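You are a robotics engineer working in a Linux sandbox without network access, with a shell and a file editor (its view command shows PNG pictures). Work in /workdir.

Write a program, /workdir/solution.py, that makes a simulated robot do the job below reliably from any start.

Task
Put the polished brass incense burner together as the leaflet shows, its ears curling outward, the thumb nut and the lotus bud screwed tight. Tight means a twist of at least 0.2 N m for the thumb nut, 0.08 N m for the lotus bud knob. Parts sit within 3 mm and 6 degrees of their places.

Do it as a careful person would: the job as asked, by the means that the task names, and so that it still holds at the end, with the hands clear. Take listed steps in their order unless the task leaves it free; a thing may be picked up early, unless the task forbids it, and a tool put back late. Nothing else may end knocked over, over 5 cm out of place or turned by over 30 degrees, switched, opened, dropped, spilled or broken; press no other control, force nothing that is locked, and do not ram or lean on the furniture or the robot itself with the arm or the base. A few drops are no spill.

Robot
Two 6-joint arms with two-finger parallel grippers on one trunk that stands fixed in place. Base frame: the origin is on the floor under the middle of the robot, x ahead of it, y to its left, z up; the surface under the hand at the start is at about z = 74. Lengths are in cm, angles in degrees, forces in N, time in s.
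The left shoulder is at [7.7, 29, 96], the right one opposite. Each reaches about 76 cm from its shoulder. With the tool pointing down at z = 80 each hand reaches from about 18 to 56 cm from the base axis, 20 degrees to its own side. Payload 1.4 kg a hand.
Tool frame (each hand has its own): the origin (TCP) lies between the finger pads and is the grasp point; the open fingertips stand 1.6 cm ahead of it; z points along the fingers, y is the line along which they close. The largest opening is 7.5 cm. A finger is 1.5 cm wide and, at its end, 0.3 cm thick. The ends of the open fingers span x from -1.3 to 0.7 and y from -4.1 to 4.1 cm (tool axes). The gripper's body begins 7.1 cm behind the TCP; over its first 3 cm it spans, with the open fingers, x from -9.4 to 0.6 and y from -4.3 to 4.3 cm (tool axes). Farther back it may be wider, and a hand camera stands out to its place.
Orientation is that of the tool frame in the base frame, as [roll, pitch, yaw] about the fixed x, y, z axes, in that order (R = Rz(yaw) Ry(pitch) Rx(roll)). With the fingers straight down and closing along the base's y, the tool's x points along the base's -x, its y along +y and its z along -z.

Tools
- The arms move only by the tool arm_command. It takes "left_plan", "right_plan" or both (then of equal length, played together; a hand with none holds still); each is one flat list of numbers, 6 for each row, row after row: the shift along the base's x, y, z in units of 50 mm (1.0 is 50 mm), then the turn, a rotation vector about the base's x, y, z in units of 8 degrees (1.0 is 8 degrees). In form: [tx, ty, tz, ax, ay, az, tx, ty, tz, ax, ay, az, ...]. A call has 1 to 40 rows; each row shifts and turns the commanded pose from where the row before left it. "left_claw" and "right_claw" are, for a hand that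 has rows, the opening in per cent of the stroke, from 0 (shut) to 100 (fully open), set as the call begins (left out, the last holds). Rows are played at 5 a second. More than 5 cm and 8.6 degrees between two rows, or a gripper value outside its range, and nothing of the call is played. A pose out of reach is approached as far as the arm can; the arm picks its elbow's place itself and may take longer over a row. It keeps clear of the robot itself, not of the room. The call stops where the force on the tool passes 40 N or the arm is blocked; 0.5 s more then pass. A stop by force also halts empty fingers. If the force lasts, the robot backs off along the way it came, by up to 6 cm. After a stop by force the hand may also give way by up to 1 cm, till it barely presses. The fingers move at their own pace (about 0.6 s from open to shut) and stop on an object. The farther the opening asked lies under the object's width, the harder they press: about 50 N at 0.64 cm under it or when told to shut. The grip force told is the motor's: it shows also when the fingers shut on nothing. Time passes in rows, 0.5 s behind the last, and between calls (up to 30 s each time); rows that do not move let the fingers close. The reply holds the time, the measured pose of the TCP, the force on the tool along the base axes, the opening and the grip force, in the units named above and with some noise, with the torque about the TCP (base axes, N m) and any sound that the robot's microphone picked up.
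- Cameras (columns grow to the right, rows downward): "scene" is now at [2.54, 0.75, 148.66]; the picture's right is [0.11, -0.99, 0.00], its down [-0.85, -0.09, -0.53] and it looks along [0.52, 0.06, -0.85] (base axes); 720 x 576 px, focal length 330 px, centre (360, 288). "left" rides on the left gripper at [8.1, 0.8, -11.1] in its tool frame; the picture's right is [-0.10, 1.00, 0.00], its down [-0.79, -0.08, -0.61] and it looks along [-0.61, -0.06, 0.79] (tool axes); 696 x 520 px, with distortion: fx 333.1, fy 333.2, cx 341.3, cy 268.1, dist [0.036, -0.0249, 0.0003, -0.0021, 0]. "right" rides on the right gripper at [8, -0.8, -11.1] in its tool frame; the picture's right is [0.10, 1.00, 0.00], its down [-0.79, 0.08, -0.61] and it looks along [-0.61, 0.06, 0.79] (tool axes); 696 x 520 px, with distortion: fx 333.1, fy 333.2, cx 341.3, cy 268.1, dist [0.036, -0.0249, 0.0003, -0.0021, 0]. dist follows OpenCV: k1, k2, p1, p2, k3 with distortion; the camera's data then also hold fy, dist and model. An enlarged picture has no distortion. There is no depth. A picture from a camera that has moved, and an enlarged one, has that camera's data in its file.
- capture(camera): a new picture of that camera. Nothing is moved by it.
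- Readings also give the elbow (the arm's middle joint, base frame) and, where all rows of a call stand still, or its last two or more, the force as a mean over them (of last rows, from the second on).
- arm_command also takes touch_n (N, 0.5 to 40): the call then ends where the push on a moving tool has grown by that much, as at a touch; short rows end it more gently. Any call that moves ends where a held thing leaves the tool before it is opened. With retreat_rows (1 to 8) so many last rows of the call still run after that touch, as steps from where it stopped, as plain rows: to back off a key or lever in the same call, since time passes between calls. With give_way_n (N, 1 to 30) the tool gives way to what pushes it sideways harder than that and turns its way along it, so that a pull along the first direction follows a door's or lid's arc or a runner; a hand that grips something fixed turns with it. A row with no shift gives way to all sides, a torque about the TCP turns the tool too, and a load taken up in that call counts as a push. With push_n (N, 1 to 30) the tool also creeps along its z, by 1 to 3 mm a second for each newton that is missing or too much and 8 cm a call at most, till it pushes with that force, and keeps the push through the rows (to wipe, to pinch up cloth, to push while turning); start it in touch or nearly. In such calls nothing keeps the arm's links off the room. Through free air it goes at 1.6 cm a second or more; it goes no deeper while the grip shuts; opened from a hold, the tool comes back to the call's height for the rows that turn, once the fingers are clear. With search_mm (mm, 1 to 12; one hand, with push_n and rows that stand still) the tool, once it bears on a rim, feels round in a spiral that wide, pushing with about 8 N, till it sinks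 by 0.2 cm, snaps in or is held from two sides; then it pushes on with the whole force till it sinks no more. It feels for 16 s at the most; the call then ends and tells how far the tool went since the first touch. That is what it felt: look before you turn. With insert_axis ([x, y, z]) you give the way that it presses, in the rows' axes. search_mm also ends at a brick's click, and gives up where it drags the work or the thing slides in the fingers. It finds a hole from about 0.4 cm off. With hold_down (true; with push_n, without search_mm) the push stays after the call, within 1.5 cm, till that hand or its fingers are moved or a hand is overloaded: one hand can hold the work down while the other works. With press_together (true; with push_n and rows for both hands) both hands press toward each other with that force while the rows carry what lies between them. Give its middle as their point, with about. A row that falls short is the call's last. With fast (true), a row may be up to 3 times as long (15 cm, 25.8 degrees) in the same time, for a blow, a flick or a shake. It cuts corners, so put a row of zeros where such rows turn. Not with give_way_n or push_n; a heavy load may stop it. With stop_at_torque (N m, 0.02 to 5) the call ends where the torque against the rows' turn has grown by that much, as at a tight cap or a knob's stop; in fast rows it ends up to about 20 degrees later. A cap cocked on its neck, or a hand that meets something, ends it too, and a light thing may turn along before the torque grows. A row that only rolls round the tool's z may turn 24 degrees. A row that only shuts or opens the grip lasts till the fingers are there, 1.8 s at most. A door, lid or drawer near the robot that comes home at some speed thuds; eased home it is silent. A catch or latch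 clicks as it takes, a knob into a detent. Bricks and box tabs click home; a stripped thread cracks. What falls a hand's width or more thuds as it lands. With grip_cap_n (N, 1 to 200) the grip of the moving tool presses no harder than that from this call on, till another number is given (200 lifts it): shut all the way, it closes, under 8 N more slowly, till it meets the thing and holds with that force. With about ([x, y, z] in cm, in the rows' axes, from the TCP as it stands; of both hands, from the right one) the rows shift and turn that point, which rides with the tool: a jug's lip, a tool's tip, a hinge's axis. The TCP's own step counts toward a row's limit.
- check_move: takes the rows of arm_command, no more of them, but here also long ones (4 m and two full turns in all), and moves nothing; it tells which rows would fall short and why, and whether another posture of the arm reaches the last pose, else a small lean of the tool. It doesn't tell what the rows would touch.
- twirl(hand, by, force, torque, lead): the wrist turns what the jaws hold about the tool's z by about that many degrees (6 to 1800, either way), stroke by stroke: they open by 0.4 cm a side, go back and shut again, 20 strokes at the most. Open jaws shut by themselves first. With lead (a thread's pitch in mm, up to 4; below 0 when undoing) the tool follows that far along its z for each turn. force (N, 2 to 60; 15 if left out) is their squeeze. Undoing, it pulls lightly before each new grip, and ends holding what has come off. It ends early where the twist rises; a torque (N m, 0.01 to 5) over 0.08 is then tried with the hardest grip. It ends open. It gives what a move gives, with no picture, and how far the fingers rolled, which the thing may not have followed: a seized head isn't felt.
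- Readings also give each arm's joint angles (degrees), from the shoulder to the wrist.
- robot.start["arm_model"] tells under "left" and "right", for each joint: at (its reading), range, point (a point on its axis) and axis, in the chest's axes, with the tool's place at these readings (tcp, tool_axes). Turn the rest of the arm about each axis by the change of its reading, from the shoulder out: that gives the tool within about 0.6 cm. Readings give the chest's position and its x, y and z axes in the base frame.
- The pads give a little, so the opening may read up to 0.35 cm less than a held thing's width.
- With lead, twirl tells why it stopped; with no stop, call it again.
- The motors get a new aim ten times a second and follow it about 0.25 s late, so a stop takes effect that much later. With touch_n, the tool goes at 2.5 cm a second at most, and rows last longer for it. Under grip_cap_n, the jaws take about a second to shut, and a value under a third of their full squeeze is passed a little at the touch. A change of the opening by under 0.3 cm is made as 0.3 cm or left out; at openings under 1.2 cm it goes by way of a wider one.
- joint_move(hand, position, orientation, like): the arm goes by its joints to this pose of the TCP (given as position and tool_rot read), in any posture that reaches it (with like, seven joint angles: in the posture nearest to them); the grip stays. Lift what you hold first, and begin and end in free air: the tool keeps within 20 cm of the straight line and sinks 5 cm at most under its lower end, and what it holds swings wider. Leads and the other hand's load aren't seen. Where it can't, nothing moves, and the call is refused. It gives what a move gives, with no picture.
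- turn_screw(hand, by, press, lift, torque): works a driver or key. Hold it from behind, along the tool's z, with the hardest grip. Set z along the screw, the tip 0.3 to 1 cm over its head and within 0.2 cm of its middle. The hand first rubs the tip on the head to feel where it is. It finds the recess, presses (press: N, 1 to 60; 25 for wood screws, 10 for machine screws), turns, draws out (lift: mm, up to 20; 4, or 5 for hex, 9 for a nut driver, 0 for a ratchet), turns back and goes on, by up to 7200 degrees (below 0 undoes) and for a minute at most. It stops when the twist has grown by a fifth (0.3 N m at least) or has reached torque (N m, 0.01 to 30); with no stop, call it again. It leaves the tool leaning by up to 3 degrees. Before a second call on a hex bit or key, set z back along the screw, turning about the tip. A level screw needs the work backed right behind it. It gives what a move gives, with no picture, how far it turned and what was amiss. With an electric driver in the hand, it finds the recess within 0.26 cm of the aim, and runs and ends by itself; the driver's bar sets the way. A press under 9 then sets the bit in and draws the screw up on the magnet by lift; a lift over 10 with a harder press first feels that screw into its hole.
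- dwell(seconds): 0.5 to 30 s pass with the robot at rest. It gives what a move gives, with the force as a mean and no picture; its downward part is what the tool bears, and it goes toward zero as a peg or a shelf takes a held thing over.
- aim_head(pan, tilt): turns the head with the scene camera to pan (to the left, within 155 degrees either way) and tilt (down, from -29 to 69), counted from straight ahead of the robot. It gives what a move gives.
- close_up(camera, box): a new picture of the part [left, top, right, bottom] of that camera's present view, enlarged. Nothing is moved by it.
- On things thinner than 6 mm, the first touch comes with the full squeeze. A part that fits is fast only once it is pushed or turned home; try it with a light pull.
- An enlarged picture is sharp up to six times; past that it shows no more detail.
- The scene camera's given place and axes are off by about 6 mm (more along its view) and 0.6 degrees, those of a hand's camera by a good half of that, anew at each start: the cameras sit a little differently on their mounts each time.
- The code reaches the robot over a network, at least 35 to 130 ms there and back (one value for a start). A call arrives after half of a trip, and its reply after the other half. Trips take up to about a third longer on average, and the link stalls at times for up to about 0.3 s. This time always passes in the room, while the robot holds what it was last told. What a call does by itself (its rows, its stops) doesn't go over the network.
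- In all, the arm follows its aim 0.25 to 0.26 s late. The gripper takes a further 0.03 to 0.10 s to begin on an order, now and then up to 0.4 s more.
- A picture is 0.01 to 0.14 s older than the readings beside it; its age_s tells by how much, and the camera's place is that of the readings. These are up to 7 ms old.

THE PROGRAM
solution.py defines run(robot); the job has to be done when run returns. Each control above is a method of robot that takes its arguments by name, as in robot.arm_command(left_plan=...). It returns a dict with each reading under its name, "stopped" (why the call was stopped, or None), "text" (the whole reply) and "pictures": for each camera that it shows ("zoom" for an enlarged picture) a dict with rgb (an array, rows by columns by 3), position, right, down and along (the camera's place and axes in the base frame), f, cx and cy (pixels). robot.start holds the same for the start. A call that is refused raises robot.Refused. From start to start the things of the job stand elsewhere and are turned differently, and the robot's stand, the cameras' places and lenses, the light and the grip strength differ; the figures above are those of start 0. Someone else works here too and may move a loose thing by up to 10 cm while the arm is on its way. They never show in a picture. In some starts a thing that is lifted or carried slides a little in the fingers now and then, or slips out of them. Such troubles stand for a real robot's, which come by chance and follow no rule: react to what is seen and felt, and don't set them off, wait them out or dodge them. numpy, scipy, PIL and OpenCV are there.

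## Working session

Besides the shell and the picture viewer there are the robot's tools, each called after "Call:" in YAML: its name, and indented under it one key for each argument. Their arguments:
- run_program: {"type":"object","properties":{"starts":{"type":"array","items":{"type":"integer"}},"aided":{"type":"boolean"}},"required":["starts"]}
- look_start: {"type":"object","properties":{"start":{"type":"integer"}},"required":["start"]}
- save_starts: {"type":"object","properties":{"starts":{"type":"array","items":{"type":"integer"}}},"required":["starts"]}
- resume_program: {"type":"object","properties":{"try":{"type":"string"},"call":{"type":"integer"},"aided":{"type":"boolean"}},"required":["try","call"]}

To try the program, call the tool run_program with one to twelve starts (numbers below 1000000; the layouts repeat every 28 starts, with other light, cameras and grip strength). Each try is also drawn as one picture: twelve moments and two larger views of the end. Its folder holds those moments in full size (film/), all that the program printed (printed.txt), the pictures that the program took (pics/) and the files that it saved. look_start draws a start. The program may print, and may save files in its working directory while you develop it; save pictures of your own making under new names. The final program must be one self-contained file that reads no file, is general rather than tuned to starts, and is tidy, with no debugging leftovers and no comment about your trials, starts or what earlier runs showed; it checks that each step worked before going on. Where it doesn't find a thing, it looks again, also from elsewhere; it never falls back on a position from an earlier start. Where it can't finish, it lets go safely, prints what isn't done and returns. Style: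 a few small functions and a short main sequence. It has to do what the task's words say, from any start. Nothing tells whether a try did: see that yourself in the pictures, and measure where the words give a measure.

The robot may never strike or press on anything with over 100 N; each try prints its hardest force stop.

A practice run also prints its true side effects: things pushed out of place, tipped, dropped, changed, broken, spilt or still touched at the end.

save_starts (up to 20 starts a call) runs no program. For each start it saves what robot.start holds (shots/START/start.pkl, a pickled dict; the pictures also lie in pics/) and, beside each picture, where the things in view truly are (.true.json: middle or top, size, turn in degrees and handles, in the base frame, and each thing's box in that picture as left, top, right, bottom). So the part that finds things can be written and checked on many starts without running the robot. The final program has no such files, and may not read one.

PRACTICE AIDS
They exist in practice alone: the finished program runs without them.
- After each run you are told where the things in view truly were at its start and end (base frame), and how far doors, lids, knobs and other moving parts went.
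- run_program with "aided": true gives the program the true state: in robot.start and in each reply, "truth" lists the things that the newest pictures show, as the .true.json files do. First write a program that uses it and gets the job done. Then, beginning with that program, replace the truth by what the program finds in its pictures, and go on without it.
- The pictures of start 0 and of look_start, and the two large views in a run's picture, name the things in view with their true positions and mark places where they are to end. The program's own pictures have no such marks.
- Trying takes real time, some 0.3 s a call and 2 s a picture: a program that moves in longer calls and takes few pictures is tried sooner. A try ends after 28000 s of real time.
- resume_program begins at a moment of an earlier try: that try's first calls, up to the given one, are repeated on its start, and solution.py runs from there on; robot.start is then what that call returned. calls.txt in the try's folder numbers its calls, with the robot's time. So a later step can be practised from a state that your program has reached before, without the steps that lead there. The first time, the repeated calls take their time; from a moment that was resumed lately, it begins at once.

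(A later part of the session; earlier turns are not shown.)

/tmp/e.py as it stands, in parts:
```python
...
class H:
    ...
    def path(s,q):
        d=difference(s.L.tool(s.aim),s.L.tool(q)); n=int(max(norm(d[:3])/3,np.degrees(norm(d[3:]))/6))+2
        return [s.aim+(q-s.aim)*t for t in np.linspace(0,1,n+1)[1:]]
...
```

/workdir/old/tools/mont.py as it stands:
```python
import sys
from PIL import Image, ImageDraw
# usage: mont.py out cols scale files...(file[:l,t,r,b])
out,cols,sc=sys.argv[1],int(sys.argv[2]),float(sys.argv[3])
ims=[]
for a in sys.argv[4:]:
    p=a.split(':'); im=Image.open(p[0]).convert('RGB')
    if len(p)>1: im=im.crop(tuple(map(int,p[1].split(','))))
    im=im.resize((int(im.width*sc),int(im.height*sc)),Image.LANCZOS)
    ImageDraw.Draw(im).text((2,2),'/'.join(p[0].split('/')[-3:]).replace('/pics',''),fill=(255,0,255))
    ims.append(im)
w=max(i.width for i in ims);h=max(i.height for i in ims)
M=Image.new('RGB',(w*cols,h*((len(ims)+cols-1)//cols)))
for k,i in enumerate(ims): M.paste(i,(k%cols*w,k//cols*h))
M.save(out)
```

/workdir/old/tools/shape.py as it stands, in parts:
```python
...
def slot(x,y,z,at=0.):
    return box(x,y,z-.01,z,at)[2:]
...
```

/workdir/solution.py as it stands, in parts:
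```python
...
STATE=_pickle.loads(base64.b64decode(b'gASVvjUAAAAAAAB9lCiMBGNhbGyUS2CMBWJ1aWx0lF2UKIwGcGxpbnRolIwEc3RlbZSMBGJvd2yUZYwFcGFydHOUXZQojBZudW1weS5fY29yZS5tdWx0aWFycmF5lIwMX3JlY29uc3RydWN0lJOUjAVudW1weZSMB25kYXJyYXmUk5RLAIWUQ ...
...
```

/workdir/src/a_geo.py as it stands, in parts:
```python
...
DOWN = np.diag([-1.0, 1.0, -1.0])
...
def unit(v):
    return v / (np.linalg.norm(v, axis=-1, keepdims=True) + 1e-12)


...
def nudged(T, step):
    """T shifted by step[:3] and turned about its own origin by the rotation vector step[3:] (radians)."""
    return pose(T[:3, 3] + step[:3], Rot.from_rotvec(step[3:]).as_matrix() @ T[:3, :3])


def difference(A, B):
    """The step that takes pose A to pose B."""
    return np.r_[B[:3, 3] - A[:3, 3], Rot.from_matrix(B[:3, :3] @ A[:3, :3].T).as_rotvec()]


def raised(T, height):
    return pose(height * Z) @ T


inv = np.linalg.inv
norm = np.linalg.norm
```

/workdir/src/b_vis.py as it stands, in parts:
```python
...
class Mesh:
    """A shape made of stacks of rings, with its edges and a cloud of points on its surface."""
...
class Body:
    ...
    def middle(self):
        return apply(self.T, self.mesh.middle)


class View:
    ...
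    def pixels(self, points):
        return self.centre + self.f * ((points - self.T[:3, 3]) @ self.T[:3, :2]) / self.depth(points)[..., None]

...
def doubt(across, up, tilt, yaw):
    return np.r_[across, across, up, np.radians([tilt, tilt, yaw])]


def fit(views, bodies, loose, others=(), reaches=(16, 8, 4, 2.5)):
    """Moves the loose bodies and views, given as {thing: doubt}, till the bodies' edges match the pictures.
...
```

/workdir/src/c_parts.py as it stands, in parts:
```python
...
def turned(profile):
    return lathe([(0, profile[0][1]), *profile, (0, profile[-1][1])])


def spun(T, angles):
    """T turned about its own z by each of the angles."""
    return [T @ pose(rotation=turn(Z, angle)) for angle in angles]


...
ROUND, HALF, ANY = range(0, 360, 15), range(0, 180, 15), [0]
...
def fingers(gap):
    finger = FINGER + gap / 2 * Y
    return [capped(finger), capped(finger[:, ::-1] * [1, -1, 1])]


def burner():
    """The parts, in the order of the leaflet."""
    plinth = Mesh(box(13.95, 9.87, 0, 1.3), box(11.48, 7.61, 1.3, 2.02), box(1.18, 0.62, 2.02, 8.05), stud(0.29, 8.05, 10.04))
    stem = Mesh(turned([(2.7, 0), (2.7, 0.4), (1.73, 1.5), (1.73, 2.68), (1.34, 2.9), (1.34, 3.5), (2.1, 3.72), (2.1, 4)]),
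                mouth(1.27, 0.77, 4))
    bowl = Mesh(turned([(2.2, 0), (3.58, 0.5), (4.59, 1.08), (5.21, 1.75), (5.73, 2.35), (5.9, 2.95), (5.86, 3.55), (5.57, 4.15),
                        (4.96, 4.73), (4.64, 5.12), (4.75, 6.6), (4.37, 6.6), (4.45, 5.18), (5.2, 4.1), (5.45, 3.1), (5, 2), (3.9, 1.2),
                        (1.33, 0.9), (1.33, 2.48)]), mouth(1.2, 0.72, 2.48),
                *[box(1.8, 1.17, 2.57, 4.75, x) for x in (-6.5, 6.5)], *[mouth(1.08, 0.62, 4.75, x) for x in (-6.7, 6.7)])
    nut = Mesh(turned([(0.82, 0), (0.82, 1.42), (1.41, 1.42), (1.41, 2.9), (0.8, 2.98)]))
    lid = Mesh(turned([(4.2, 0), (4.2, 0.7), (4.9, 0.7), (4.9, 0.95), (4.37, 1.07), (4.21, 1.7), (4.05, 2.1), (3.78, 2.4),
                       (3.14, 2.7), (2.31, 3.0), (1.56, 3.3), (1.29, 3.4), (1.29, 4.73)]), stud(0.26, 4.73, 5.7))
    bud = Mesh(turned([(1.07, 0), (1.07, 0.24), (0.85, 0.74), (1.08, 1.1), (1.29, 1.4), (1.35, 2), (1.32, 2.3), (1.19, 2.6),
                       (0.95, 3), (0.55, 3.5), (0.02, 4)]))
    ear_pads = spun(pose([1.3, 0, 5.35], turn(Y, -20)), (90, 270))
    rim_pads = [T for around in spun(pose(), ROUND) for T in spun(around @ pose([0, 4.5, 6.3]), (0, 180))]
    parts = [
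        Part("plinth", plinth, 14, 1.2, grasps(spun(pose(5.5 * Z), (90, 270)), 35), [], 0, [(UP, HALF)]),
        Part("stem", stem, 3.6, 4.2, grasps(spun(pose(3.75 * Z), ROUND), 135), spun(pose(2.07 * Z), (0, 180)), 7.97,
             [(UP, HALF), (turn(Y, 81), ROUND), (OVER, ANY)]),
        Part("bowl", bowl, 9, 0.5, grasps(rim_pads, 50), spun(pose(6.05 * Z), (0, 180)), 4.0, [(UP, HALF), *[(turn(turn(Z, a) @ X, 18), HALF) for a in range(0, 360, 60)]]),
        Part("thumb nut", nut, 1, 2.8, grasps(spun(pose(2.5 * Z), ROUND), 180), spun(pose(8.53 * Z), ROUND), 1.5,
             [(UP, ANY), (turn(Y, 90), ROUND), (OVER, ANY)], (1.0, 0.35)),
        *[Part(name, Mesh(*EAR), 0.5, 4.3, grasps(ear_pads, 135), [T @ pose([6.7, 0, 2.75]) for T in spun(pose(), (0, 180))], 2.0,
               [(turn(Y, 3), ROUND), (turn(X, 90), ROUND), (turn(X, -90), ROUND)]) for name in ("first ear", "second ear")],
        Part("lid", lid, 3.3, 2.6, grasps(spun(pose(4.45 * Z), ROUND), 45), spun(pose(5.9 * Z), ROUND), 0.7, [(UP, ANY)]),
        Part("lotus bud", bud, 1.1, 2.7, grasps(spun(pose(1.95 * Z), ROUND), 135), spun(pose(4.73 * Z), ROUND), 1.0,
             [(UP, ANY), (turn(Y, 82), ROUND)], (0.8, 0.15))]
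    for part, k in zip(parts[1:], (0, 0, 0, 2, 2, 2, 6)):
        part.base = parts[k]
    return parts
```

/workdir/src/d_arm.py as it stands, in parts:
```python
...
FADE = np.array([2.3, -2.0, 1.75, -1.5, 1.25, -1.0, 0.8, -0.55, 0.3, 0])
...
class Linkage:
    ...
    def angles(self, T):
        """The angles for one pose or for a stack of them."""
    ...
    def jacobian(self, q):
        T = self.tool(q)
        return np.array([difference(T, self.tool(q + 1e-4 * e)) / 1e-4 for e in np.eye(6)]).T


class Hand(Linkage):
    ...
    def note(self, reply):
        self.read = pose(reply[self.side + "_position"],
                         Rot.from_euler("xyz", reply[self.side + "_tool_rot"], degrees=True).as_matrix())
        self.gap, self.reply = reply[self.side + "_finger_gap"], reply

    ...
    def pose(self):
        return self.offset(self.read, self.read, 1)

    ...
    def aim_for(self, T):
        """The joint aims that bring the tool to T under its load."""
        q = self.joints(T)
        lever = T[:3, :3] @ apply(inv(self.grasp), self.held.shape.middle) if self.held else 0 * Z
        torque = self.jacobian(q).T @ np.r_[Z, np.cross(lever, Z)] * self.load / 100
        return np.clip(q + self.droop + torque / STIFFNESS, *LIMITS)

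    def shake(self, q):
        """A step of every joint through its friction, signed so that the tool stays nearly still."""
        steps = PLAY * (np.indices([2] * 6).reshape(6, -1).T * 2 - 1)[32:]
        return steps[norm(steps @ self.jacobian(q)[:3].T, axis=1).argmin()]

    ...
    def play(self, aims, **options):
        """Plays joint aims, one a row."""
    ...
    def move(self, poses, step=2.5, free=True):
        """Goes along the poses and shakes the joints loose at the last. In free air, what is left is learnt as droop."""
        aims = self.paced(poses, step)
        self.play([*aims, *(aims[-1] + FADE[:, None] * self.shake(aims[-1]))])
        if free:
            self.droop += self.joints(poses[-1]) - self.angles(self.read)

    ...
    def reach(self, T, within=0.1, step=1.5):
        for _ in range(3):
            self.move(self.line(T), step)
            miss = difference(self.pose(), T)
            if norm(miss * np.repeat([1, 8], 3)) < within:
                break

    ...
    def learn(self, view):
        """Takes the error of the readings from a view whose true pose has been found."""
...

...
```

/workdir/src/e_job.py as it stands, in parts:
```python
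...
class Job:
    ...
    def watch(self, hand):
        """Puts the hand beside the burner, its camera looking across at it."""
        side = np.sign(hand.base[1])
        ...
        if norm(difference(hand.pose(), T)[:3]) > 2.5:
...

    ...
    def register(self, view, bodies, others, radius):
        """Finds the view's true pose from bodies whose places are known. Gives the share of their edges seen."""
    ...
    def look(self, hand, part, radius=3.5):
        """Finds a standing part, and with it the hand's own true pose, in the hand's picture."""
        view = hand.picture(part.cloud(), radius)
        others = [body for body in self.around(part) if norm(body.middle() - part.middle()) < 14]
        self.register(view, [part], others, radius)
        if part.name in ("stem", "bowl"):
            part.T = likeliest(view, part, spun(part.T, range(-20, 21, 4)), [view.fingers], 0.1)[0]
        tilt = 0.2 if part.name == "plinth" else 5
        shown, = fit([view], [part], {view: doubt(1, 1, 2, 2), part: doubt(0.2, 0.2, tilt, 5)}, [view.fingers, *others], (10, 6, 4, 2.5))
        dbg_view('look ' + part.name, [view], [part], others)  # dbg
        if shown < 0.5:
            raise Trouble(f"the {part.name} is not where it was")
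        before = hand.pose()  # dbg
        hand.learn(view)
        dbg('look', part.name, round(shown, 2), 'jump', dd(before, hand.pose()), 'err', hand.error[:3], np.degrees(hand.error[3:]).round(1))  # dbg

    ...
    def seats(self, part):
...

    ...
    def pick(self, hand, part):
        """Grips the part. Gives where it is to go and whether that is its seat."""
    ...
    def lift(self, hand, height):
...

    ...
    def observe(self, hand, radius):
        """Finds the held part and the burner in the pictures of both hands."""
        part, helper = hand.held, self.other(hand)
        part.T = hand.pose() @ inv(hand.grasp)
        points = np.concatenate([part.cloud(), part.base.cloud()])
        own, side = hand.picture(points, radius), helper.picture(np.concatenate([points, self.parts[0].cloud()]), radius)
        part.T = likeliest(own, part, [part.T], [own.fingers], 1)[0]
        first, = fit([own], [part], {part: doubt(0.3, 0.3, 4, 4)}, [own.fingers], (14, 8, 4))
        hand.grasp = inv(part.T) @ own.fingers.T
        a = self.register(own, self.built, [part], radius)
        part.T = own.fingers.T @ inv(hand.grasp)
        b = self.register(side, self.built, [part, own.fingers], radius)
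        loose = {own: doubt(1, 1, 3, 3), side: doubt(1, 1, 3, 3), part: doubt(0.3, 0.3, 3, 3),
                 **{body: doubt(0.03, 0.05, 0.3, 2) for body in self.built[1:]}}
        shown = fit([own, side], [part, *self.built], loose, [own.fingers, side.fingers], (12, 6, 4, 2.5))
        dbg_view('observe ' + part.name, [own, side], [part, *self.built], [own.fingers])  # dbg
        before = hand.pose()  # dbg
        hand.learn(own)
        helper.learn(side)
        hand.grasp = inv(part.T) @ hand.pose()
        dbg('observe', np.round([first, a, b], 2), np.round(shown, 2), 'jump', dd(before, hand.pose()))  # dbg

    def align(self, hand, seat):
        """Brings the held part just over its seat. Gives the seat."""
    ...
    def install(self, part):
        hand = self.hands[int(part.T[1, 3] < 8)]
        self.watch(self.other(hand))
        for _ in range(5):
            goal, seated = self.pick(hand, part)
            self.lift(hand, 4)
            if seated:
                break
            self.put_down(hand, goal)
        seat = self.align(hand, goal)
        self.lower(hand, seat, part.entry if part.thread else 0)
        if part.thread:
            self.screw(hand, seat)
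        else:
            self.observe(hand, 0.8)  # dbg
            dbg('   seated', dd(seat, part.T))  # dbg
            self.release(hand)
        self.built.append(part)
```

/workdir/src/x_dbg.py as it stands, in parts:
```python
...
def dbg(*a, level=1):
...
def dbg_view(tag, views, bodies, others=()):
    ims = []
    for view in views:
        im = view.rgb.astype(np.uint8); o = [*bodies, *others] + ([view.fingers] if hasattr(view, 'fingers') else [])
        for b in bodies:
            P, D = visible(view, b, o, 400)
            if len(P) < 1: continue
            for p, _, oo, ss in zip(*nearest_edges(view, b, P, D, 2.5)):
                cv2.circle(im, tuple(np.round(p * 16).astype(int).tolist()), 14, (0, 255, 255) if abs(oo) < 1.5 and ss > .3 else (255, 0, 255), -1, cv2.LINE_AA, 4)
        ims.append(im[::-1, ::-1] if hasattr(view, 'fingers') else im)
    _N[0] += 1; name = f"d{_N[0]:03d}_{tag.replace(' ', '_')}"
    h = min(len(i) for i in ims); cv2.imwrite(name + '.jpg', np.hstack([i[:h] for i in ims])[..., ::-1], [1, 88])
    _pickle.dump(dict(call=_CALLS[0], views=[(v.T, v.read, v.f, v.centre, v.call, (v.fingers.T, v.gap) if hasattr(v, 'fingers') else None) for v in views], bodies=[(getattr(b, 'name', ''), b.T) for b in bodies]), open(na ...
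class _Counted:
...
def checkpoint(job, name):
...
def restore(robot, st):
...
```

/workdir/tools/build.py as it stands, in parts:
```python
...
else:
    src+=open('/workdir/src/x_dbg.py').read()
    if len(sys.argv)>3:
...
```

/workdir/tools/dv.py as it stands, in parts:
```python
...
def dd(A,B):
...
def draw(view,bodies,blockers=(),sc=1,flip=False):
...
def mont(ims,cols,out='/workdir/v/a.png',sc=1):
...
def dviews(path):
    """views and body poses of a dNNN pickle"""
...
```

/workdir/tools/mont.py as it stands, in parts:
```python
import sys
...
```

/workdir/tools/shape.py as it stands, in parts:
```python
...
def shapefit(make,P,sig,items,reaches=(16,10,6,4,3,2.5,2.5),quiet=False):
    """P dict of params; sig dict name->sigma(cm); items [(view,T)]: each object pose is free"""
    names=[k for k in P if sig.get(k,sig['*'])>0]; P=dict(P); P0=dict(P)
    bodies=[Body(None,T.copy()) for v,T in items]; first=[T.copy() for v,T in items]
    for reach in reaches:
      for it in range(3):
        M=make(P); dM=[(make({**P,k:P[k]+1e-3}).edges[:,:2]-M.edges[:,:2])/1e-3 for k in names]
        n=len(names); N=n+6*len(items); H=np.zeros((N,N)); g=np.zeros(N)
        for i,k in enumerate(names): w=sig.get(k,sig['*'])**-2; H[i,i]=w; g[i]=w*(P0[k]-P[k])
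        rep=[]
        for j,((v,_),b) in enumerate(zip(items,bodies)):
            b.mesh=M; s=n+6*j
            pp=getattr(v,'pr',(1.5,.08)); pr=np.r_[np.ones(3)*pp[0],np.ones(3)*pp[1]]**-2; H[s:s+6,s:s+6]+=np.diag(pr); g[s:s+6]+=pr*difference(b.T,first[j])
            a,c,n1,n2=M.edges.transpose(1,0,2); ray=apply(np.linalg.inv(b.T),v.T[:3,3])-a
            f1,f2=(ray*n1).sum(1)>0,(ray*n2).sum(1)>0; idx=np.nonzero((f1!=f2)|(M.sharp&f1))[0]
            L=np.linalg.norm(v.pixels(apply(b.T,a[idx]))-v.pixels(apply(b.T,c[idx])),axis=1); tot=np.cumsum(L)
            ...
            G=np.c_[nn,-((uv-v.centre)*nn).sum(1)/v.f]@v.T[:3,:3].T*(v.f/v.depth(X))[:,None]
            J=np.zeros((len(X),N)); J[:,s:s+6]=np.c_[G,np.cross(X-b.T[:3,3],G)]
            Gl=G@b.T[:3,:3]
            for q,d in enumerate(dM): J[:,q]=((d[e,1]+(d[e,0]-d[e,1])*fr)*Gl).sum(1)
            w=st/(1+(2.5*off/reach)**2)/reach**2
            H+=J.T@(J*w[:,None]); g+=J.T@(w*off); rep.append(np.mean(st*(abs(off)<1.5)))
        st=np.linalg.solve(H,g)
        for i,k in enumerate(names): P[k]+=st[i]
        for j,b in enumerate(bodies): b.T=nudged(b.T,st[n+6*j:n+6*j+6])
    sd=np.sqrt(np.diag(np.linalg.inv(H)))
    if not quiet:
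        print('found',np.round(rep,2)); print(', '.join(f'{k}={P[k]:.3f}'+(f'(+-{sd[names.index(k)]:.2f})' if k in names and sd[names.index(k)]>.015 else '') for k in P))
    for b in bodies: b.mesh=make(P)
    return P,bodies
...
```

View /workdir/v/a.png

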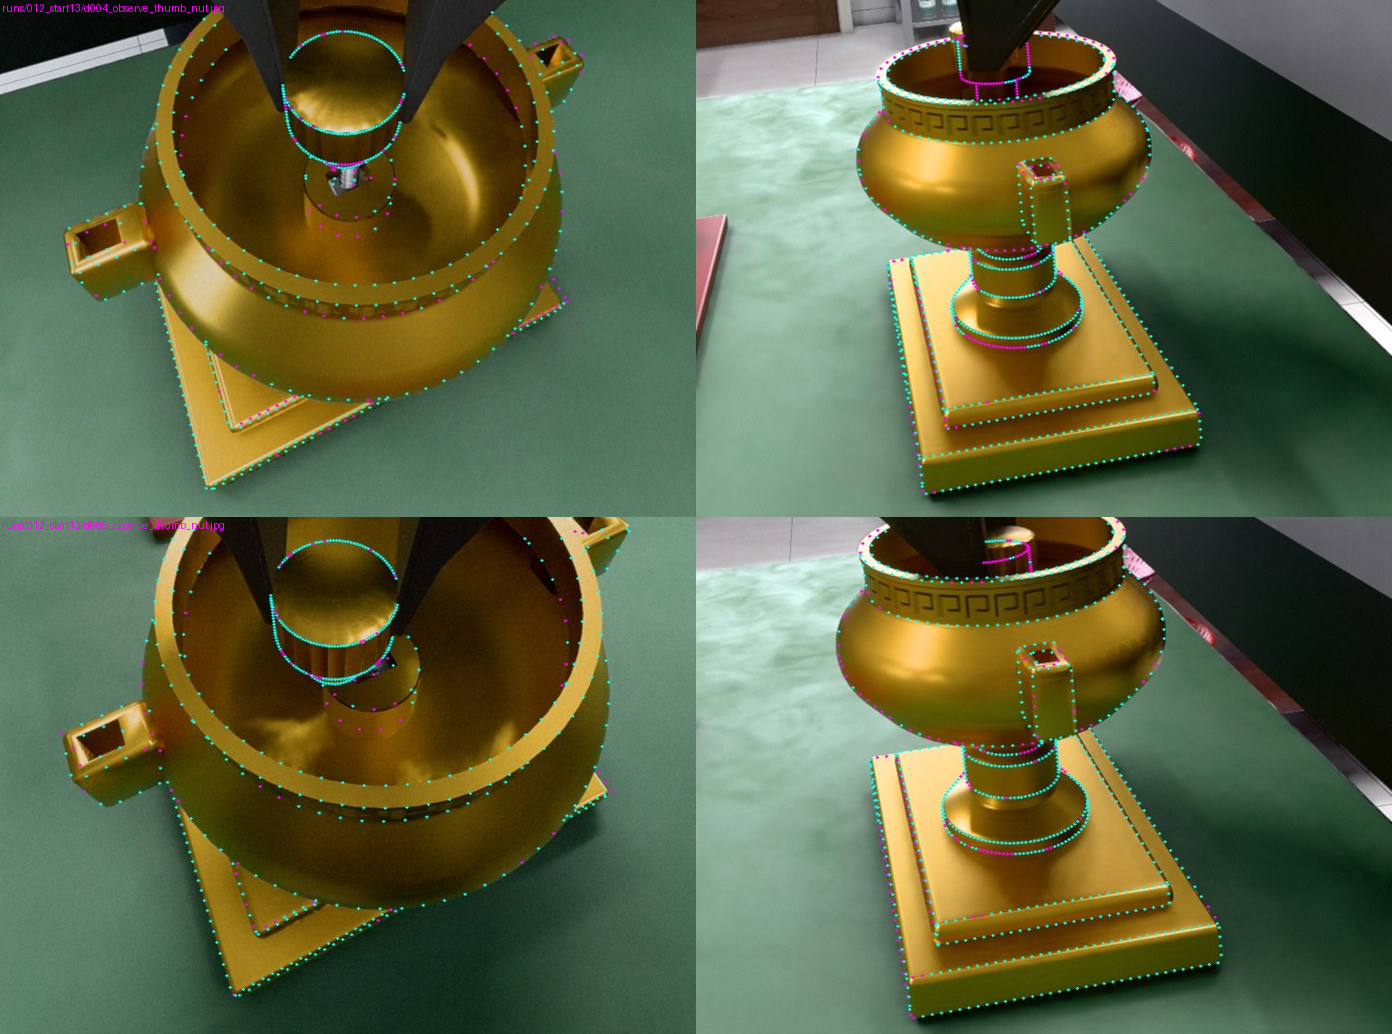

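```bash
cd /workdir && export OMP_NUM_THREADS=1 && python3 - <<'EOF'
s=open('tools/shape.py').read()
s=s.replace("bodies=[Body(None,T.copy()) for v,T in items]; first=[T.copy() for v,T in items]",
"ids=[]; [ids.append(id(T)) for v,T in items if id(T) not in ids]; slot=[ids.index(id(T)) for v,T in items]; uniq=[Body(None,items[slot.index(k)][1].copy()) for k in range(len(ids))]\n    bodies=[uniq[k] for k in slot]; first=[T.copy() for v,T in items]")
s=s.replace("N=n+6*len(items)","N=n+6*len(uniq)").replace("s=n+6*j","s=n+6*slot[j]").replace("for j,b in enumerate(bodies): b.T=nudged","for j,b in enumerate(uniq): b.T=nudged")
s+='''
def items(name,ds,share=False):
    parts={p.name:p for p in burner()}; out=[]
    for d in ds:
        vs,b=dviews(d)
        for v in vs:
            v.block=[Body(parts[k].shape,T) for k,T in b.items() if k!=name]+[w.fingers for w in vs]
            out.append((v,b[name] if share else b[name].copy()))
    return out
'''
open('tools/shape.py','w').write(s)
EOF
cat > /tmp/t.py <<'EOF'
import sys; sys.path.insert(0,'/workdir/tools')
from shape import *
R='/workdir/runs/012_start13/'
it=items('thumb nut',[R+f'd{k:03d}' for k in (3,4,5,1,2)],True)
for v,T in it[:6:2]: T[:3,3]+=0.5*unit(v.T[:3,3]-T[:3,3])
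def mk(P): return Mesh(turned([(P['r0'],0),(P['r0'],P['z1']),(P['r1'],P['z1']),(P['r2'],P['z2']),(.8,P['z2']+.08)]))
P,bs=shapefit(mk,dict(r0=.8,z1=1.4,r1=1.38,r2=1.36,z2=2.85),{'*':.15},it,(10,8,6,4,3,2.5,2.5))
for (v,T),b in zip(it[:6:2],bs[:6:2]): print(dd(T,b.T), dd(np.eye(4),inv(v.fingers.T)@b.T@pose(2.5*Z,DOWN)))
def crop(k,r=90,sc=2):
    v=it[k][0]; im=draw(v,[bs[k]],v.block,sc); u=(v.pixels(bs[k].middle())*sc).astype(int)
    return np.ascontiguousarray(im[max(0,u[1]-r*sc):u[1]+r*sc,max(0,u[0]-r*sc):u[0]+r*sc][::-1,::-1])
mont([crop(k) for k in range(8)],4)
EOF
python3 /tmp/t.py
```

```text
found [0.76 0.84 0.79 0.64 0.79 0.66 0.86 0.87]
r0=0.772(+-0.02), z1=1.461(+-0.05), r1=1.358, r2=1.344, z2=2.855(+-0.05)
[ 0.1  -0.03  0.15  0.25  0.29 -0.02] [  0.51   0.     0.23  -1.02  -0.53 120.11]
[ 0.06 -0.02  0.05  0.15  0.21 -0.16] [  0.47   0.     0.3   -0.75  -0.9  119.79]
[-0.06  0.01  0.09 -0.61 -0.41 -0.  ] [  0.51  -0.     0.24  -0.04  -0.58 120.21]
```

View /workdir/v/a.png

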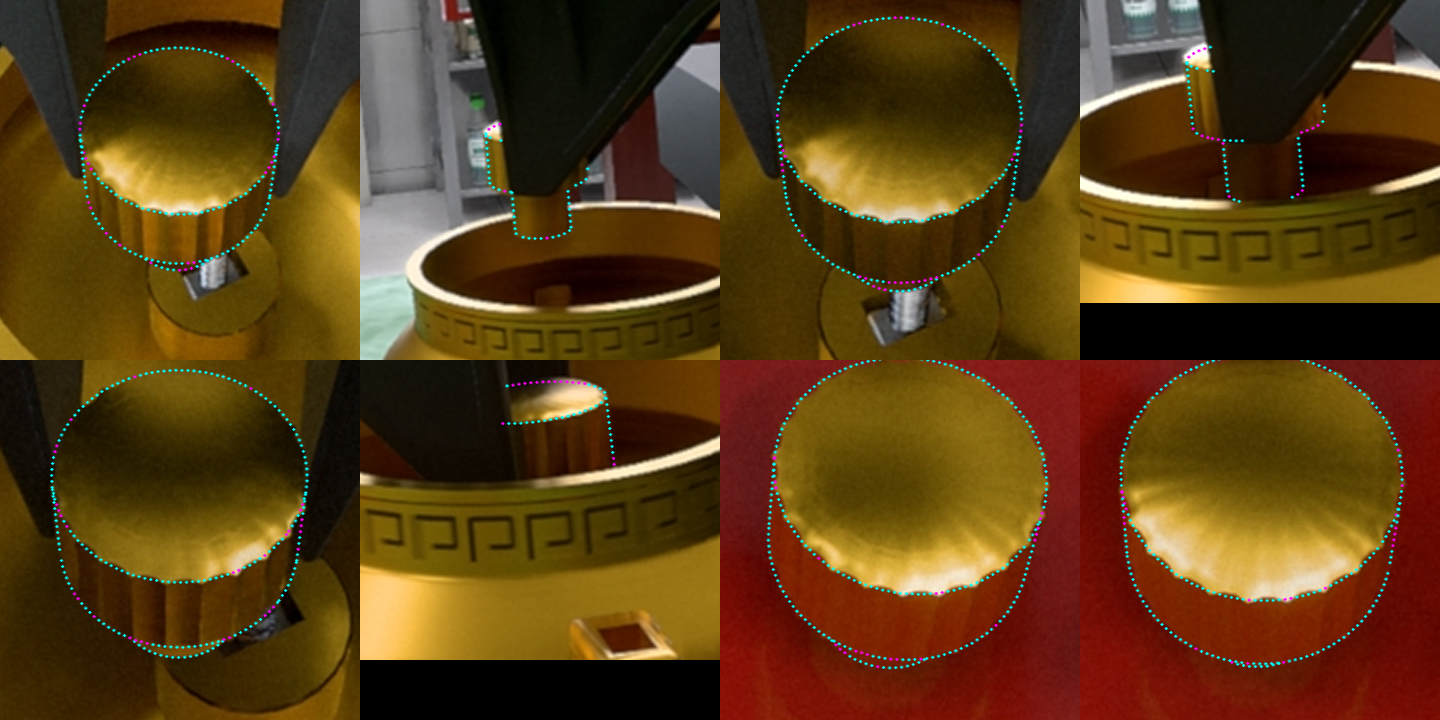

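```bash
cd /workdir && python3 - <<'EOF'
s=open('src/c_parts.py').read()
s=s.replace("[(0.82, 0), (0.82, 1.42), (1.41, 1.42), (1.41, 2.9), (0.8, 2.98)]","[(0.78, 0), (0.78, 1.46), (1.36, 1.46), (1.345, 2.86), (0.8, 2.94)]")
open('src/c_parts.py','w').write(s)
EOF
cat > /tmp/e.py <<'EOF'
def run(robot):
    robot=_Counted(robot); job=restore(robot,STATE); part=job.parts[3]; hand=job.hands[1]
    job.watch(job.hands[0]); goal,_=job.pick(hand,part); job.lift(hand,4); seat=job.align(hand,goal)
    checkpoint(job,'aligned')
    for a in (-45,-90,-135,-180,-90,0):
        T=raised(spun(seat,[a])[0],part.entry+0.8)
        hand.reach(T@hand.grasp,0.2); job.observe(hand,1.2)
        dbg('roll',np.degrees(hand.angles(hand.read)).round(),'err',hand.error[:3],np.degrees(hand.error[3:]),'droop',np.degrees(hand.droop),'grasp',dd(np.eye(4),inv(hand.grasp)@pose(2.5*Z,DOWN)))
    hand.reach(raised(seat,part.entry+0.4)@hand.grasp,0.08)
    checkpoint(job,'over')
    for d in (0,-.3,-.6,-1,-1.5):
        hand.move([raised(seat,part.entry+d)@hand.grasp],free=False); dbg('down',d,dd(seat,hand.pose()@inv(hand.grasp)),hand.reply['right_ft_force'])
    job.observe(hand,1); dbg('seen',dd(seat,part.T)); checkpoint(job,'down')
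EOF
python3 tools/build.py dev /tmp/e.py runs/010_start13/ck_bowl.pkl
```

```text
resume at call 96
```

Call:
resume_program:
  try: "010_start13"
  call: 96

```text
start 13: the program ran to its end; ended at 392 s after 45 calls; force stops 0; side effects: burner nut is still touched; picture: runs/013_start13/film.png
truly, at the start (base frame, cm): brass plinth middle [53.3, 14.8, 79.0], turned -67.0 degrees; burner stem middle [35.0, 37.1, 76.0], turned -56.0 degrees; burner bowl middle [55.0, 44.7, 78.1], turned 29.0 degrees; burner ear middle [57.2, -5.1, 78.3], turned 90.0 degrees; burner ear middle [57.2, -14.9, 78.3], turned -90.0 degrees; pierced burner lid middle [49.2, -4.9, 77.6], turned -157.0 degrees; thumb nut middle [51.6, -16.4, 76.3], turned -138.0 degrees; lotus bud knob middle [44.2, -17.5, 76.8], turned -90.0 degrees; long red lacquer board middle [52.5, 39.0, 74.4], turned -91.0 degrees; square red lacquer board middle [51.0, -10.0, 75.3], turned -90.0 degrees
truly, at the end (base frame, cm): brass plinth middle [27.0, -4.3, 79.0], turned -89.0 degrees; burner stem middle [27.0, -4.3, 78.2], turned -89.0 degrees; burner bowl middle [27.1, -4.4, 83.5], turned -88.0 degrees; burner ear middle [57.2, -5.1, 78.3], turned 90.0 degrees; burner ear middle [57.2, -14.9, 78.3], turned -90.0 degrees; pierced burner lid middle [49.2, -4.9, 77.6], turned -157.0 degrees; thumb nut middle [27.1, -4.6, 85.6], turned -104.0 degrees; square red lacquer board middle [51.0, -10.0, 75.3], turned -90.0 degrees; long red lacquer board middle [52.5, 39.0, 74.4], turned -91.0 degrees
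```

```bash
cd /workdir/runs/013_start13 && cat log.txt | grep -v travel | cut -c1-250
```

```text
[99 9s] plan thumb nut [np.float64(0.93)] (array([ 21.,  47.,  72.,  53.,  -0., -98.]), array([ 56.,  13., 106.,  56.,   0., -97.]), array([27.82, -3.87, 82.53]))
[101 15s] look thumb nut 0.86 jump [-0.38 -1.84 -1.47  0.8  -1.04  0.13] err [-0.27 -0.98 -1.69] [ 0.5  4.8 -2.2]
[101 16s] plan thumb nut [np.float64(0.93)] (array([ 23.,  49.,  65.,  60.,   0., -96.]), array([ 59.,  14., 100.,  61.,   0., -94.]), array([27.82, -3.87, 82.53]))
[103 19s] look thumb nut 0.88 jump [-0.02 -0.17  0.08 -0.26 -0.3   0.36] err [-0.35 -1.12 -1.61] [ 0.2  4.6 -1.8]
[105 24s] grip thumb nut 2.63 [ 0.04  0.06  0.14 -0.01 -0.08 -0.08]
[106 28s] lift 2.6 [ 0.14 -0.33  0.13  0.3   0.01  0.04]
[109 40s] observe [0.78 0.68 0.84] [0.78 0.79 0.67 0.76] jump [ 0.86 -0.6   0.27 -3.24 -0.61 -0.41]
[109 40s]    miss [-0.8   0.87 -1.77] [ 4.16 -0.12  0.49]
[112 49s] observe [0.8  0.66 0.89] [0.79 0.78 0.75 0.7 ] jump [ 0.09 -0.19 -0.2  -0.18  0.49  0.14]
[112 49s]    miss [0.08 0.18 0.18] [-0.41 -0.18 -0.13]
[113 54s] CHECKPOINT aligned call 113
[116 63s] observe [0.85 0.87 0.85] [0.76 0.84 0.76 0.74] jump [-0.14  0.19  0.35 -0.37  0.05 -0.03]
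[116 63s] roll [ 59.  17.  89.  66.  -1. -49.] err [-0.46 -2.12 -1.19] [-1.84  7.83 -2.22] droop [ 0.08 -0.   -0.27  0.45  0.06  0.  ] grasp [  0.09  -0.     0.96  -0.92   0.4  119.86]
[119 73s] observe [0.84 0.95 0.86] [0.72 0.86 0.78 0.76] jump [ 0.05  0.3   0.14  0.25  0.13 -0.2 ]
[119 73s] roll [54. 21. 84. 67. -1. -8.] err [-0.19 -1.99 -1.04] [-1.58  7.71 -2.4 ] droop [-0.05 -0.1  -0.21  0.3  -0.09 -0.02] grasp [  0.09  -0.01   0.96  -0.5    0.12 120.3 ]
[122 85s] observe [0.84 0.83 0.84] [0.76 0.86 0.78 0.7 ] jump [ 0.09  0.32  0.01  0.23  0.51 -0.15]
[122 85s] roll [49. 20. 87. 66. -2. 30.] err [ 0.12 -1.85 -1.03] [-1.04  7.88 -2.51] droop [ 0.15 -0.01 -0.02  0.04  0.04  0.15] grasp [  0.07  -0.     1.    -0.71   0.8  120.36]
[125 96s] observe [0.83 0.82 0.85] [0.75 0.83 0.76 0.77] jump [ 0.06  0.21 -0.18  0.77 -0.05  0.21]
[125 96s] roll [46. 14. 95. 64. -1. 72.] err [ 0.31 -1.75 -1.21] [-0.54  7.31 -2.27] droop [-0.07 -0.14 -0.07  0.18 -0.08 -0.03] grasp [  0.07  -0.01   1.    -0.42   0.54 120.58]
[128 109s] observe [0.71 0.91 0.86] [0.68 0.86 0.76 0.77] jump [-0.07 -0.47  0.23 -1.12 -0.48 -0.05]
[128 109s] roll [54. 19. 87. 67. -0. -9.] err [-0.11 -1.96 -0.98] [-1.59  7.92 -2.38] droop [-0.01 -0.07 -0.11  0.11 -0.12 -0.12] grasp [  0.09  -0.01   0.98  -0.74   0.21 120.35]
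[131 121s] observe [0.85 0.73 0.85] [0.78 0.82 0.76 0.71] jump [ 0.15 -0.55 -0.51  0.31 -0.18  0.02]
[131 121s] roll [ 61.   9. 102.  61.  -1. -93.] err [-0.51 -2.37 -1.48] [-1.59  7.55 -2.37] droop [ 0.08 -0.07 -0.19  0.46 -0.02  0.23] grasp [  0.07   0.     1.02  -0.97   0.54 120.83]
[134 132s] CHECKPOINT over call 134
[135 136s] down 0 [ 0.09  0.04  1.55  0.25 -0.21  0.02] [0.4, 0.7, -1.1]
[136 139s] down -0.3 [ 0.11  0.02  1.35  0.25 -0.22 -0.08] [-0.2, 0.3, -1.0]
[137 143s] down -0.6 [ 0.16  0.    1.33  0.26 -0.19  0.02] [-1.1, 0.3, 1.3]
[138 147s] down -1 [ 0.15  0.03  1.31  0.55 -0.5  -0.06] [-1.5, -2.5, 3.0]
[139 151s] down -1.5 [ 0.19  0.01  1.28  0.73 -0.58 -0.06] [-2.5, -1.5, 6.4]
[141 155s] observe [0.84 0.72 0.86] [0.8  0.82 0.77 0.72] jump [-0.01 -0.04  0.05 -0.08 -0.04  0.31]
[141 155s] seen [ 0.07  0.05  1.3   1.3  -1.11 -0.18]
[141 155s] CHECKPOINT down call 141
```

```bash
cd /workdir; R=runs/013_start13; python3 tools/mont.py v/a.png 1 1 $R/d011*.jpg; cat > /tmp/t.py <<'EOF'
import sys; sys.path.insert(0,'/workdir/tools')
from dv import *
vs,b=dviews('/workdir/runs/013_start13/d011')
for k in b: print(k,dd(np.eye(4),inv(b['plinth'])@b[k]))
EOF
python3 /tmp/t.py
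```

```text
thumb nut [  0.05  -0.07   9.83  -0.35  -1.76 -60.18]
plinth [ 0. -0. -0. -0. -0. -0.]
stem [ 0.09  0.02  1.98 -0.47 -0.28 -1.97]
bowl [   0.08   -0.02    5.98   -2.75   -0.1  -178.7 ]
```

View /workdir/v/a.png

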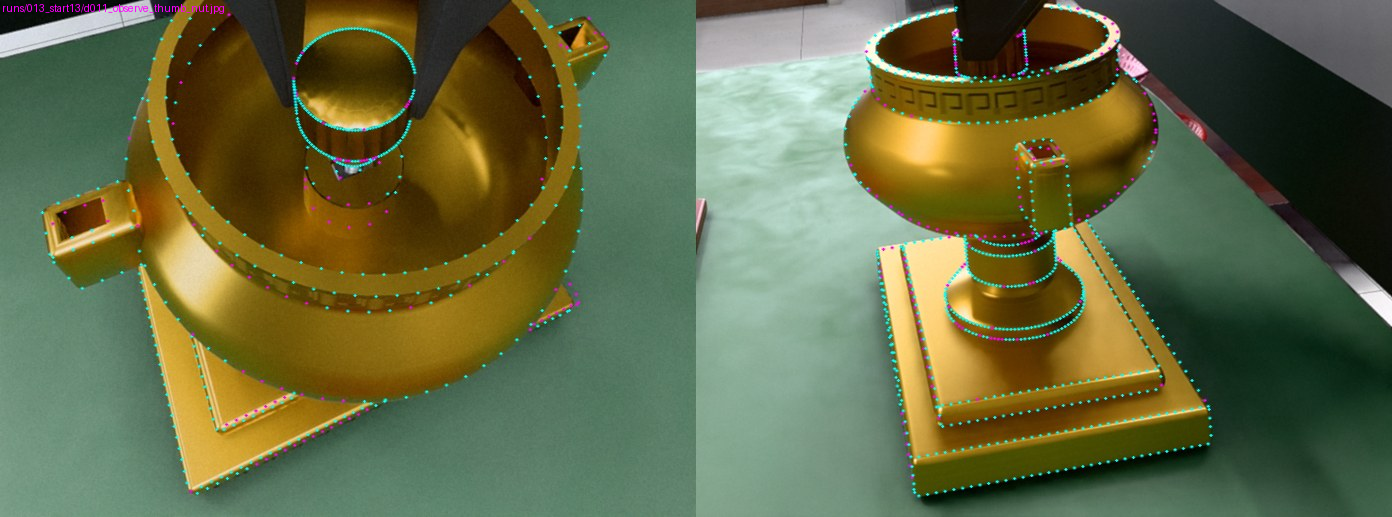

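```bash
cd /workdir && tail -2 runs/013_start13/calls.txt && python3 - <<'EOF'
s=open('src/c_parts.py').read()
s=s.replace("spun(pose(8.53 * Z), ROUND), 1.5,","spun(pose(2.48 * Z), ROUND), 1.5,").replace("(0, 0, 0, 2, 2, 2, 6)","(0, 0, 2, 2, 2, 2, 6)")
open('src/c_parts.py','w').write(s)
s=open('src/e_job.py').read()
a=s.index("        a = self.register(own, self.built"); b=s.index("        before = hand.pose()  # dbg\n        hand.learn(own)")
s=s[:a]+'''        rest = [Body(body.mesh, body.T) for body in self.built if body is not part.base]
        a = self.register(own, [part.base, *rest], [part], radius)
        part.T = own.fingers.T @ inv(hand.grasp)
        b = self.register(side, [part.base, *rest], [part, own.fingers], radius)
        loose = {own: doubt(1, 1, 3, 3), side: doubt(1, 1, 3, 3), part: doubt(0.3, 0.3, 3, 3), **{body: doubt(0.1, 0.1, 0.5, 2) for body in rest}}
        shown = fit([own, side], [part, part.base, *rest], loose, [own.fingers, side.fingers], (14, 8, 4, 2.5))
        dbg_view('observe ' + part.name, [own, side], [part, part.base, *rest], [own.fingers])  # dbg
'''+s[b:]
s=s.replace("        self.built.append(part)\n","        part.T = seat\n        self.built.append(part)\n")
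open('src/e_job.py','w').write(s)
s=open('src/x_dbg.py').read()
s=s.replace("bodies=[(getattr(b, 'name', ''), b.T) for b in bodies]","bodies=[(getattr(b, 'name', None) or _NAMES.get(len(b.mesh.faces), ''), b.T) for b in bodies]")
s+="_NAMES = {len(p.shape.faces): p.name for p in burner()}\n"
open('src/x_dbg.py','w').write(s)
EOF
cat > /tmp/e.py <<'EOF'
def run(robot):
    robot=_Counted(robot); job=restore(robot,STATE); part=job.parts[3]; hand=job.hands[1]
    for p in job.parts[1:3]: p.T=min(job.parts[0].T@p.seats,key=lambda T:norm(difference(T,p.T)))
    hand.note(robot.start); seat=min(job.seats(part),key=lambda T:norm(difference(T,hand.pose()@inv(hand.grasp))))
    for _ in range(2):
        job.observe(hand,1); dbg('seen',dd(seat,part.T)); hand.reach(raised(seat,part.entry+0.3)@hand.grasp,0.08)
    def tr(): 
        t={x['name']:x for x in robot.capture(camera='right')['truth']}; return np.subtract(t['thumb nut']['centre'],t['brass plinth']['centre']),t['thumb nut'].get('tilt'),t['thumb nut'].get('yaw')
    dbg(tr())
    for d in (0,-.3,-.6,-1):
        hand.move([raised(seat,part.entry+d)@hand.grasp],free=False); dbg('down',d,dd(seat,hand.pose()@inv(hand.grasp)),hand.reply['right_ft_force'])
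    dbg(tr())
    job.observe(hand,1); dbg('seen',dd(seat,part.T)); checkpoint(job,'down')
    for v in ((.5,0),(-.5,0),(0,.5),(0,-.5),(0,0)):
        hand.move([pose([*v,0])@raised(seat,part.entry-1.3)@hand.grasp],free=False); dbg('side',v,dd(seat,hand.pose()@inv(hand.grasp)),hand.reply['right_ft_force'])
    dbg(tr())
EOF
python3 tools/build.py dev /tmp/e.py runs/013_start13/ck_over.pkl
```

```text
140 391.9 s close_up
141 392.1 s close_up
resume at call 134
```

Call:
resume_program:
  try: "013_start13"
  call: 134
  aided: true

```text
start 13: the program ran to its end; ended at 434 s after 24 calls; force stops 0; side effects: burner nut is still touched; picture: runs/014_start13/film.png
truly, at the start (base frame, cm): brass plinth middle [53.3, 14.8, 79.0], turned -67.0 degrees; burner stem middle [35.0, 37.1, 76.0], turned -56.0 degrees; burner bowl middle [55.0, 44.7, 78.1], turned 29.0 degrees; burner ear middle [57.2, -5.1, 78.3], turned 90.0 degrees; burner ear middle [57.2, -14.9, 78.3], turned -90.0 degrees; pierced burner lid middle [49.2, -4.9, 77.6], turned -157.0 degrees; thumb nut middle [51.6, -16.4, 76.3], turned -138.0 degrees; lotus bud knob middle [44.2, -17.5, 76.8], turned -90.0 degrees; long red lacquer board middle [52.5, 39.0, 74.4], turned -91.0 degrees; square red lacquer board middle [51.0, -10.0, 75.3], turned -90.0 degrees
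truly, at the end (base frame, cm): brass plinth middle [27.0, -4.3, 79.0], turned -89.0 degrees; burner stem middle [27.0, -4.3, 78.2], turned -89.0 degrees; burner bowl middle [27.1, -4.4, 83.5], turned -88.0 degrees; burner ear middle [57.2, -5.1, 78.3], turned 90.0 degrees; burner ear middle [57.2, -14.9, 78.3], turned -90.0 degrees; pierced burner lid middle [49.2, -4.9, 77.6], turned -157.0 degrees; thumb nut middle [27.2, -4.5, 85.6], turned -102.0 degrees; square red lacquer board middle [51.0, -10.0, 75.3], turned -90.0 degrees; long red lacquer board middle [52.5, 39.0, 74.4], turned -91.0 degrees
```

```bash
cd /workdir/runs/014_start13 && cat log.txt | grep -v travel | cut -c1-250
```

```text
[136 91s] observe [0.76 0.76 0.79] [0.77 0.68 0.8  0.75] jump [-0.01 -0.38  0.06  1.69  0.34 -1.14]
[136 91s] seen [-0.12 -0.23  2.01  2.21  0.03 -0.98]
[141 105s] observe [0.83 0.8  0.78] [0.79 0.7  0.78 0.76] jump [ 0.01  0.01  0.04 -0.11 -0.03  0.18]
[141 105s] seen [-0.13 -0.06  1.92 -0.32 -0.22 -0.67]
[145 117s] (array([-0.1, -0.2,  6.9]), 1, -102.0)
[146 120s] down 0 [ 0.02 -0.14  1.55 -0.12  0.09 -0.16] [-0.1, 1.7, -0.5]
[147 124s] down -0.3 [ 0.11 -0.13  1.36 -0.13 -0.16 -0.34] [-0.8, 0.5, -0.1]
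[148 127s] down -0.6 [ 0.17 -0.18  1.34  0.05 -0.23 -0.34] [-0.5, 0.7, 1.5]
[149 131s] down -1 [ 0.16 -0.16  1.31  0.16 -0.66 -0.3 ] [-0.5, -1.5, 3.9]
[150 132s] (array([ 0.1, -0.2,  6.6]), 0, -102.0)
[152 136s] observe [0.85 0.79 0.79] [0.82 0.69 0.8  0.75] jump [ 0.01 -0.04  0.08  0.01 -0.15 -0.05]
[152 136s] seen [ 0.04 -0.17  1.42  0.02 -0.48 -0.56]
[152 136s] CHECKPOINT down call 152
[153 146s] side (0.5, 0) [ 0.28 -0.26  1.37 -0.13  0.28 -0.38] [-1.8, -0.7, 5.8]
[154 150s] side (-0.5, 0) [ 0.12 -0.09  1.41  0.31 -1.48 -0.52] [-0.3, 0.5, 5.4]
[155 154s] side (0, 0.5) [ 0.22 -0.12  1.36 -0.73 -0.66 -0.46] [-1.2, -1.5, 5.7]
[156 158s] side (0, -0.5) [ 0.24 -0.22  1.41  0.92 -0.73 -0.12] [-0.4, -0.7, 4.5]
[157 163s] side (0, 0) [ 0.22 -0.13  1.39  0.18 -0.64 -0.4 ] [-1.0, -0.8, 4.2]
[158 164s] (array([ 0.2, -0.2,  6.6]), 1, -102.0)
```

```bash
cd /workdir && cat > /tmp/e.py <<'EOF'
def run(robot):
    robot=_Counted(robot); job=restore(robot,STATE); part=job.parts[3]; hand=job.hands[1]
    for p in job.parts[1:3]: p.T=min(job.parts[0].T@p.seats,key=lambda T:norm(difference(T,p.T)))
    hand.note(robot.start); seat=min(job.seats(part),key=lambda T:norm(difference(T,hand.pose()@inv(hand.grasp))))
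    T=raised(seat,part.entry+1.5)@hand.grasp; rng=np.random.default_rng(0)
    hand.move([T]); q=hand.aim_for(T); sh=hand.shake(q); dbg(np.degrees(sh),hand.jacobian(q)[:3]@sh)
    def alt(a): return np.array(a)*(-1.)**np.arange(len(a))
    fades={'now':FADE,'fine':alt(np.linspace(2.2,0,23)),'slow':np.repeat(alt(np.linspace(1.7,0.5,9)),2),'slowfine':np.repeat(alt(np.linspace(1.5,0.5,16)),2),'big':alt(np.linspace(3.5,0,20))}
    for name,f in fades.items():
        res=[];jr=[]
        for k in range(6):
            o=hand.aim_for(nudged(T,np.r_[rng.normal(size=3)*[.6,.6,.3],rng.normal(size=3)*.01]))
            hand.play([o,o,o,q,*(q+f[:,None]*sh*(1 if k%2 else -1)),q]); res.append(dd(T,hand.pose())); jr.append(np.degrees(hand.angles(hand.read)-q))
        res=np.array(res); dbg(name,'even',res[::2].mean(0)[:3],'odd',res[1::2].mean(0)[:3],'sd',np.r_[res[::2]-res[::2].mean(0),res[1::2]-res[1::2].mean(0)].std(0)*1.22,'joint',np.mean(jr[::2],0),np.mean(jr[1::2],0),np.std(jr,0))
EOF
python3 tools/build.py dev /tmp/e.py runs/013_start13/ck_over.pkl
```

```text
resume at call 134
```

Call:
resume_program:
  try: "013_start13"
  call: 134

```text
start 13: the program ran to its end; ended at 550 s after 31 calls; force stops 0; side effects: burner nut is still touched; picture: runs/015_start13/film.png
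truly, at the start (base frame, cm): brass plinth middle [53.3, 14.8, 79.0], turned -67.0 degrees; burner stem middle [35.0, 37.1, 76.0], turned -56.0 degrees; burner bowl middle [55.0, 44.7, 78.1], turned 29.0 degrees; burner ear middle [57.2, -5.1, 78.3], turned 90.0 degrees; burner ear middle [57.2, -14.9, 78.3], turned -90.0 degrees; pierced burner lid middle [49.2, -4.9, 77.6], turned -157.0 degrees; thumb nut middle [51.6, -16.4, 76.3], turned -138.0 degrees; lotus bud knob middle [44.2, -17.5, 76.8], turned -90.0 degrees; long red lacquer board middle [52.5, 39.0, 74.4], turned -91.0 degrees; square red lacquer board middle [51.0, -10.0, 75.3], turned -90.0 degrees
truly, at the end (base frame, cm): brass plinth middle [27.0, -4.3, 79.0], turned -89.0 degrees; burner stem middle [27.0, -4.3, 78.2], turned -89.0 degrees; burner bowl middle [27.1, -4.4, 83.5], turned -88.0 degrees; burner ear middle [57.2, -5.1, 78.3], turned 90.0 degrees; burner ear middle [57.2, -14.9, 78.3], turned -90.0 degrees; pierced burner lid middle [49.2, -4.9, 77.6], turned -157.0 degrees; thumb nut middle [26.9, -4.5, 87.3], turned -104.0 degrees; lotus bud knob middle [44.2, -17.5, 76.8], turned -90.0 degrees; square red lacquer board middle [51.0, -10.0, 75.3], turned -90.0 degrees; long red lacquer board middle [52.5, 39.0, 74.4], turned -91.0 degrees
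```

```bash
cd /workdir/runs/015_start13 && cat log.txt | grep -v travel | cut -c1-300
```

```text
[135 7s] [ 0.3   0.8  -0.65  0.6   0.5   0.5 ] [-0.02  0.02 -0.14]
[141 30s] now even [-0.02 -0.02  0.07] odd [-0.05 -0.    0.01] sd [0.02 0.04 0.06 0.12 0.13 0.13] joint [-0.07  0.07  0.55 -0.24 -0.12 -0.09] [-0.06  0.27  0.4  -0.09 -0.25 -0.1 ] [0.05 0.16 0.11 0.11 0.11 0.1 ]
[147 64s] fine even [-0.01  0.04  0.08] odd [-0.02  0.03  0.06] sd [0.05 0.05 0.08 0.13 0.11 0.12] joint [-0.08  0.22  0.35 -0.15 -0.22 -0.05] [-0.06  0.29  0.29 -0.07 -0.21 -0.03] [0.04 0.04 0.14 0.14 0.05 0.07]
[153 99s] slow even [0.03 0.01 0.11] odd [-0.05  0.05  0.12] sd [0.04 0.05 0.07 0.13 0.06 0.11] joint [-0.19  0.18  0.31 -0.1  -0.25 -0.02] [-0.06  0.14  0.33 -0.08 -0.32 -0.05] [0.08 0.08 0.04 0.08 0.05 0.08]
[159 140s] slowfine even [-0.03  0.07  0.11] odd [0.02 0.02 0.07] sd [0.02 0.03 0.05 0.11 0.13 0.06] joint [-0.13  0.2   0.26 -0.06 -0.43 -0.1 ] [-0.24  0.25  0.28 -0.1  -0.42 -0.08] [0.08 0.09 0.06 0.09 0.08 0.03]
[165 173s] big even [0.01 0.01 0.1 ] odd [-0.04  0.01  0.06] sd [0.04 0.03 0.04 0.09 0.11 0.07] joint [-0.31  0.27  0.16  0.11 -0.54 -0.23] [-0.25  0.25  0.28  0.05 -0.59 -0.34] [0.08 0.07 0.11 0.1  0.1  0.12]
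```

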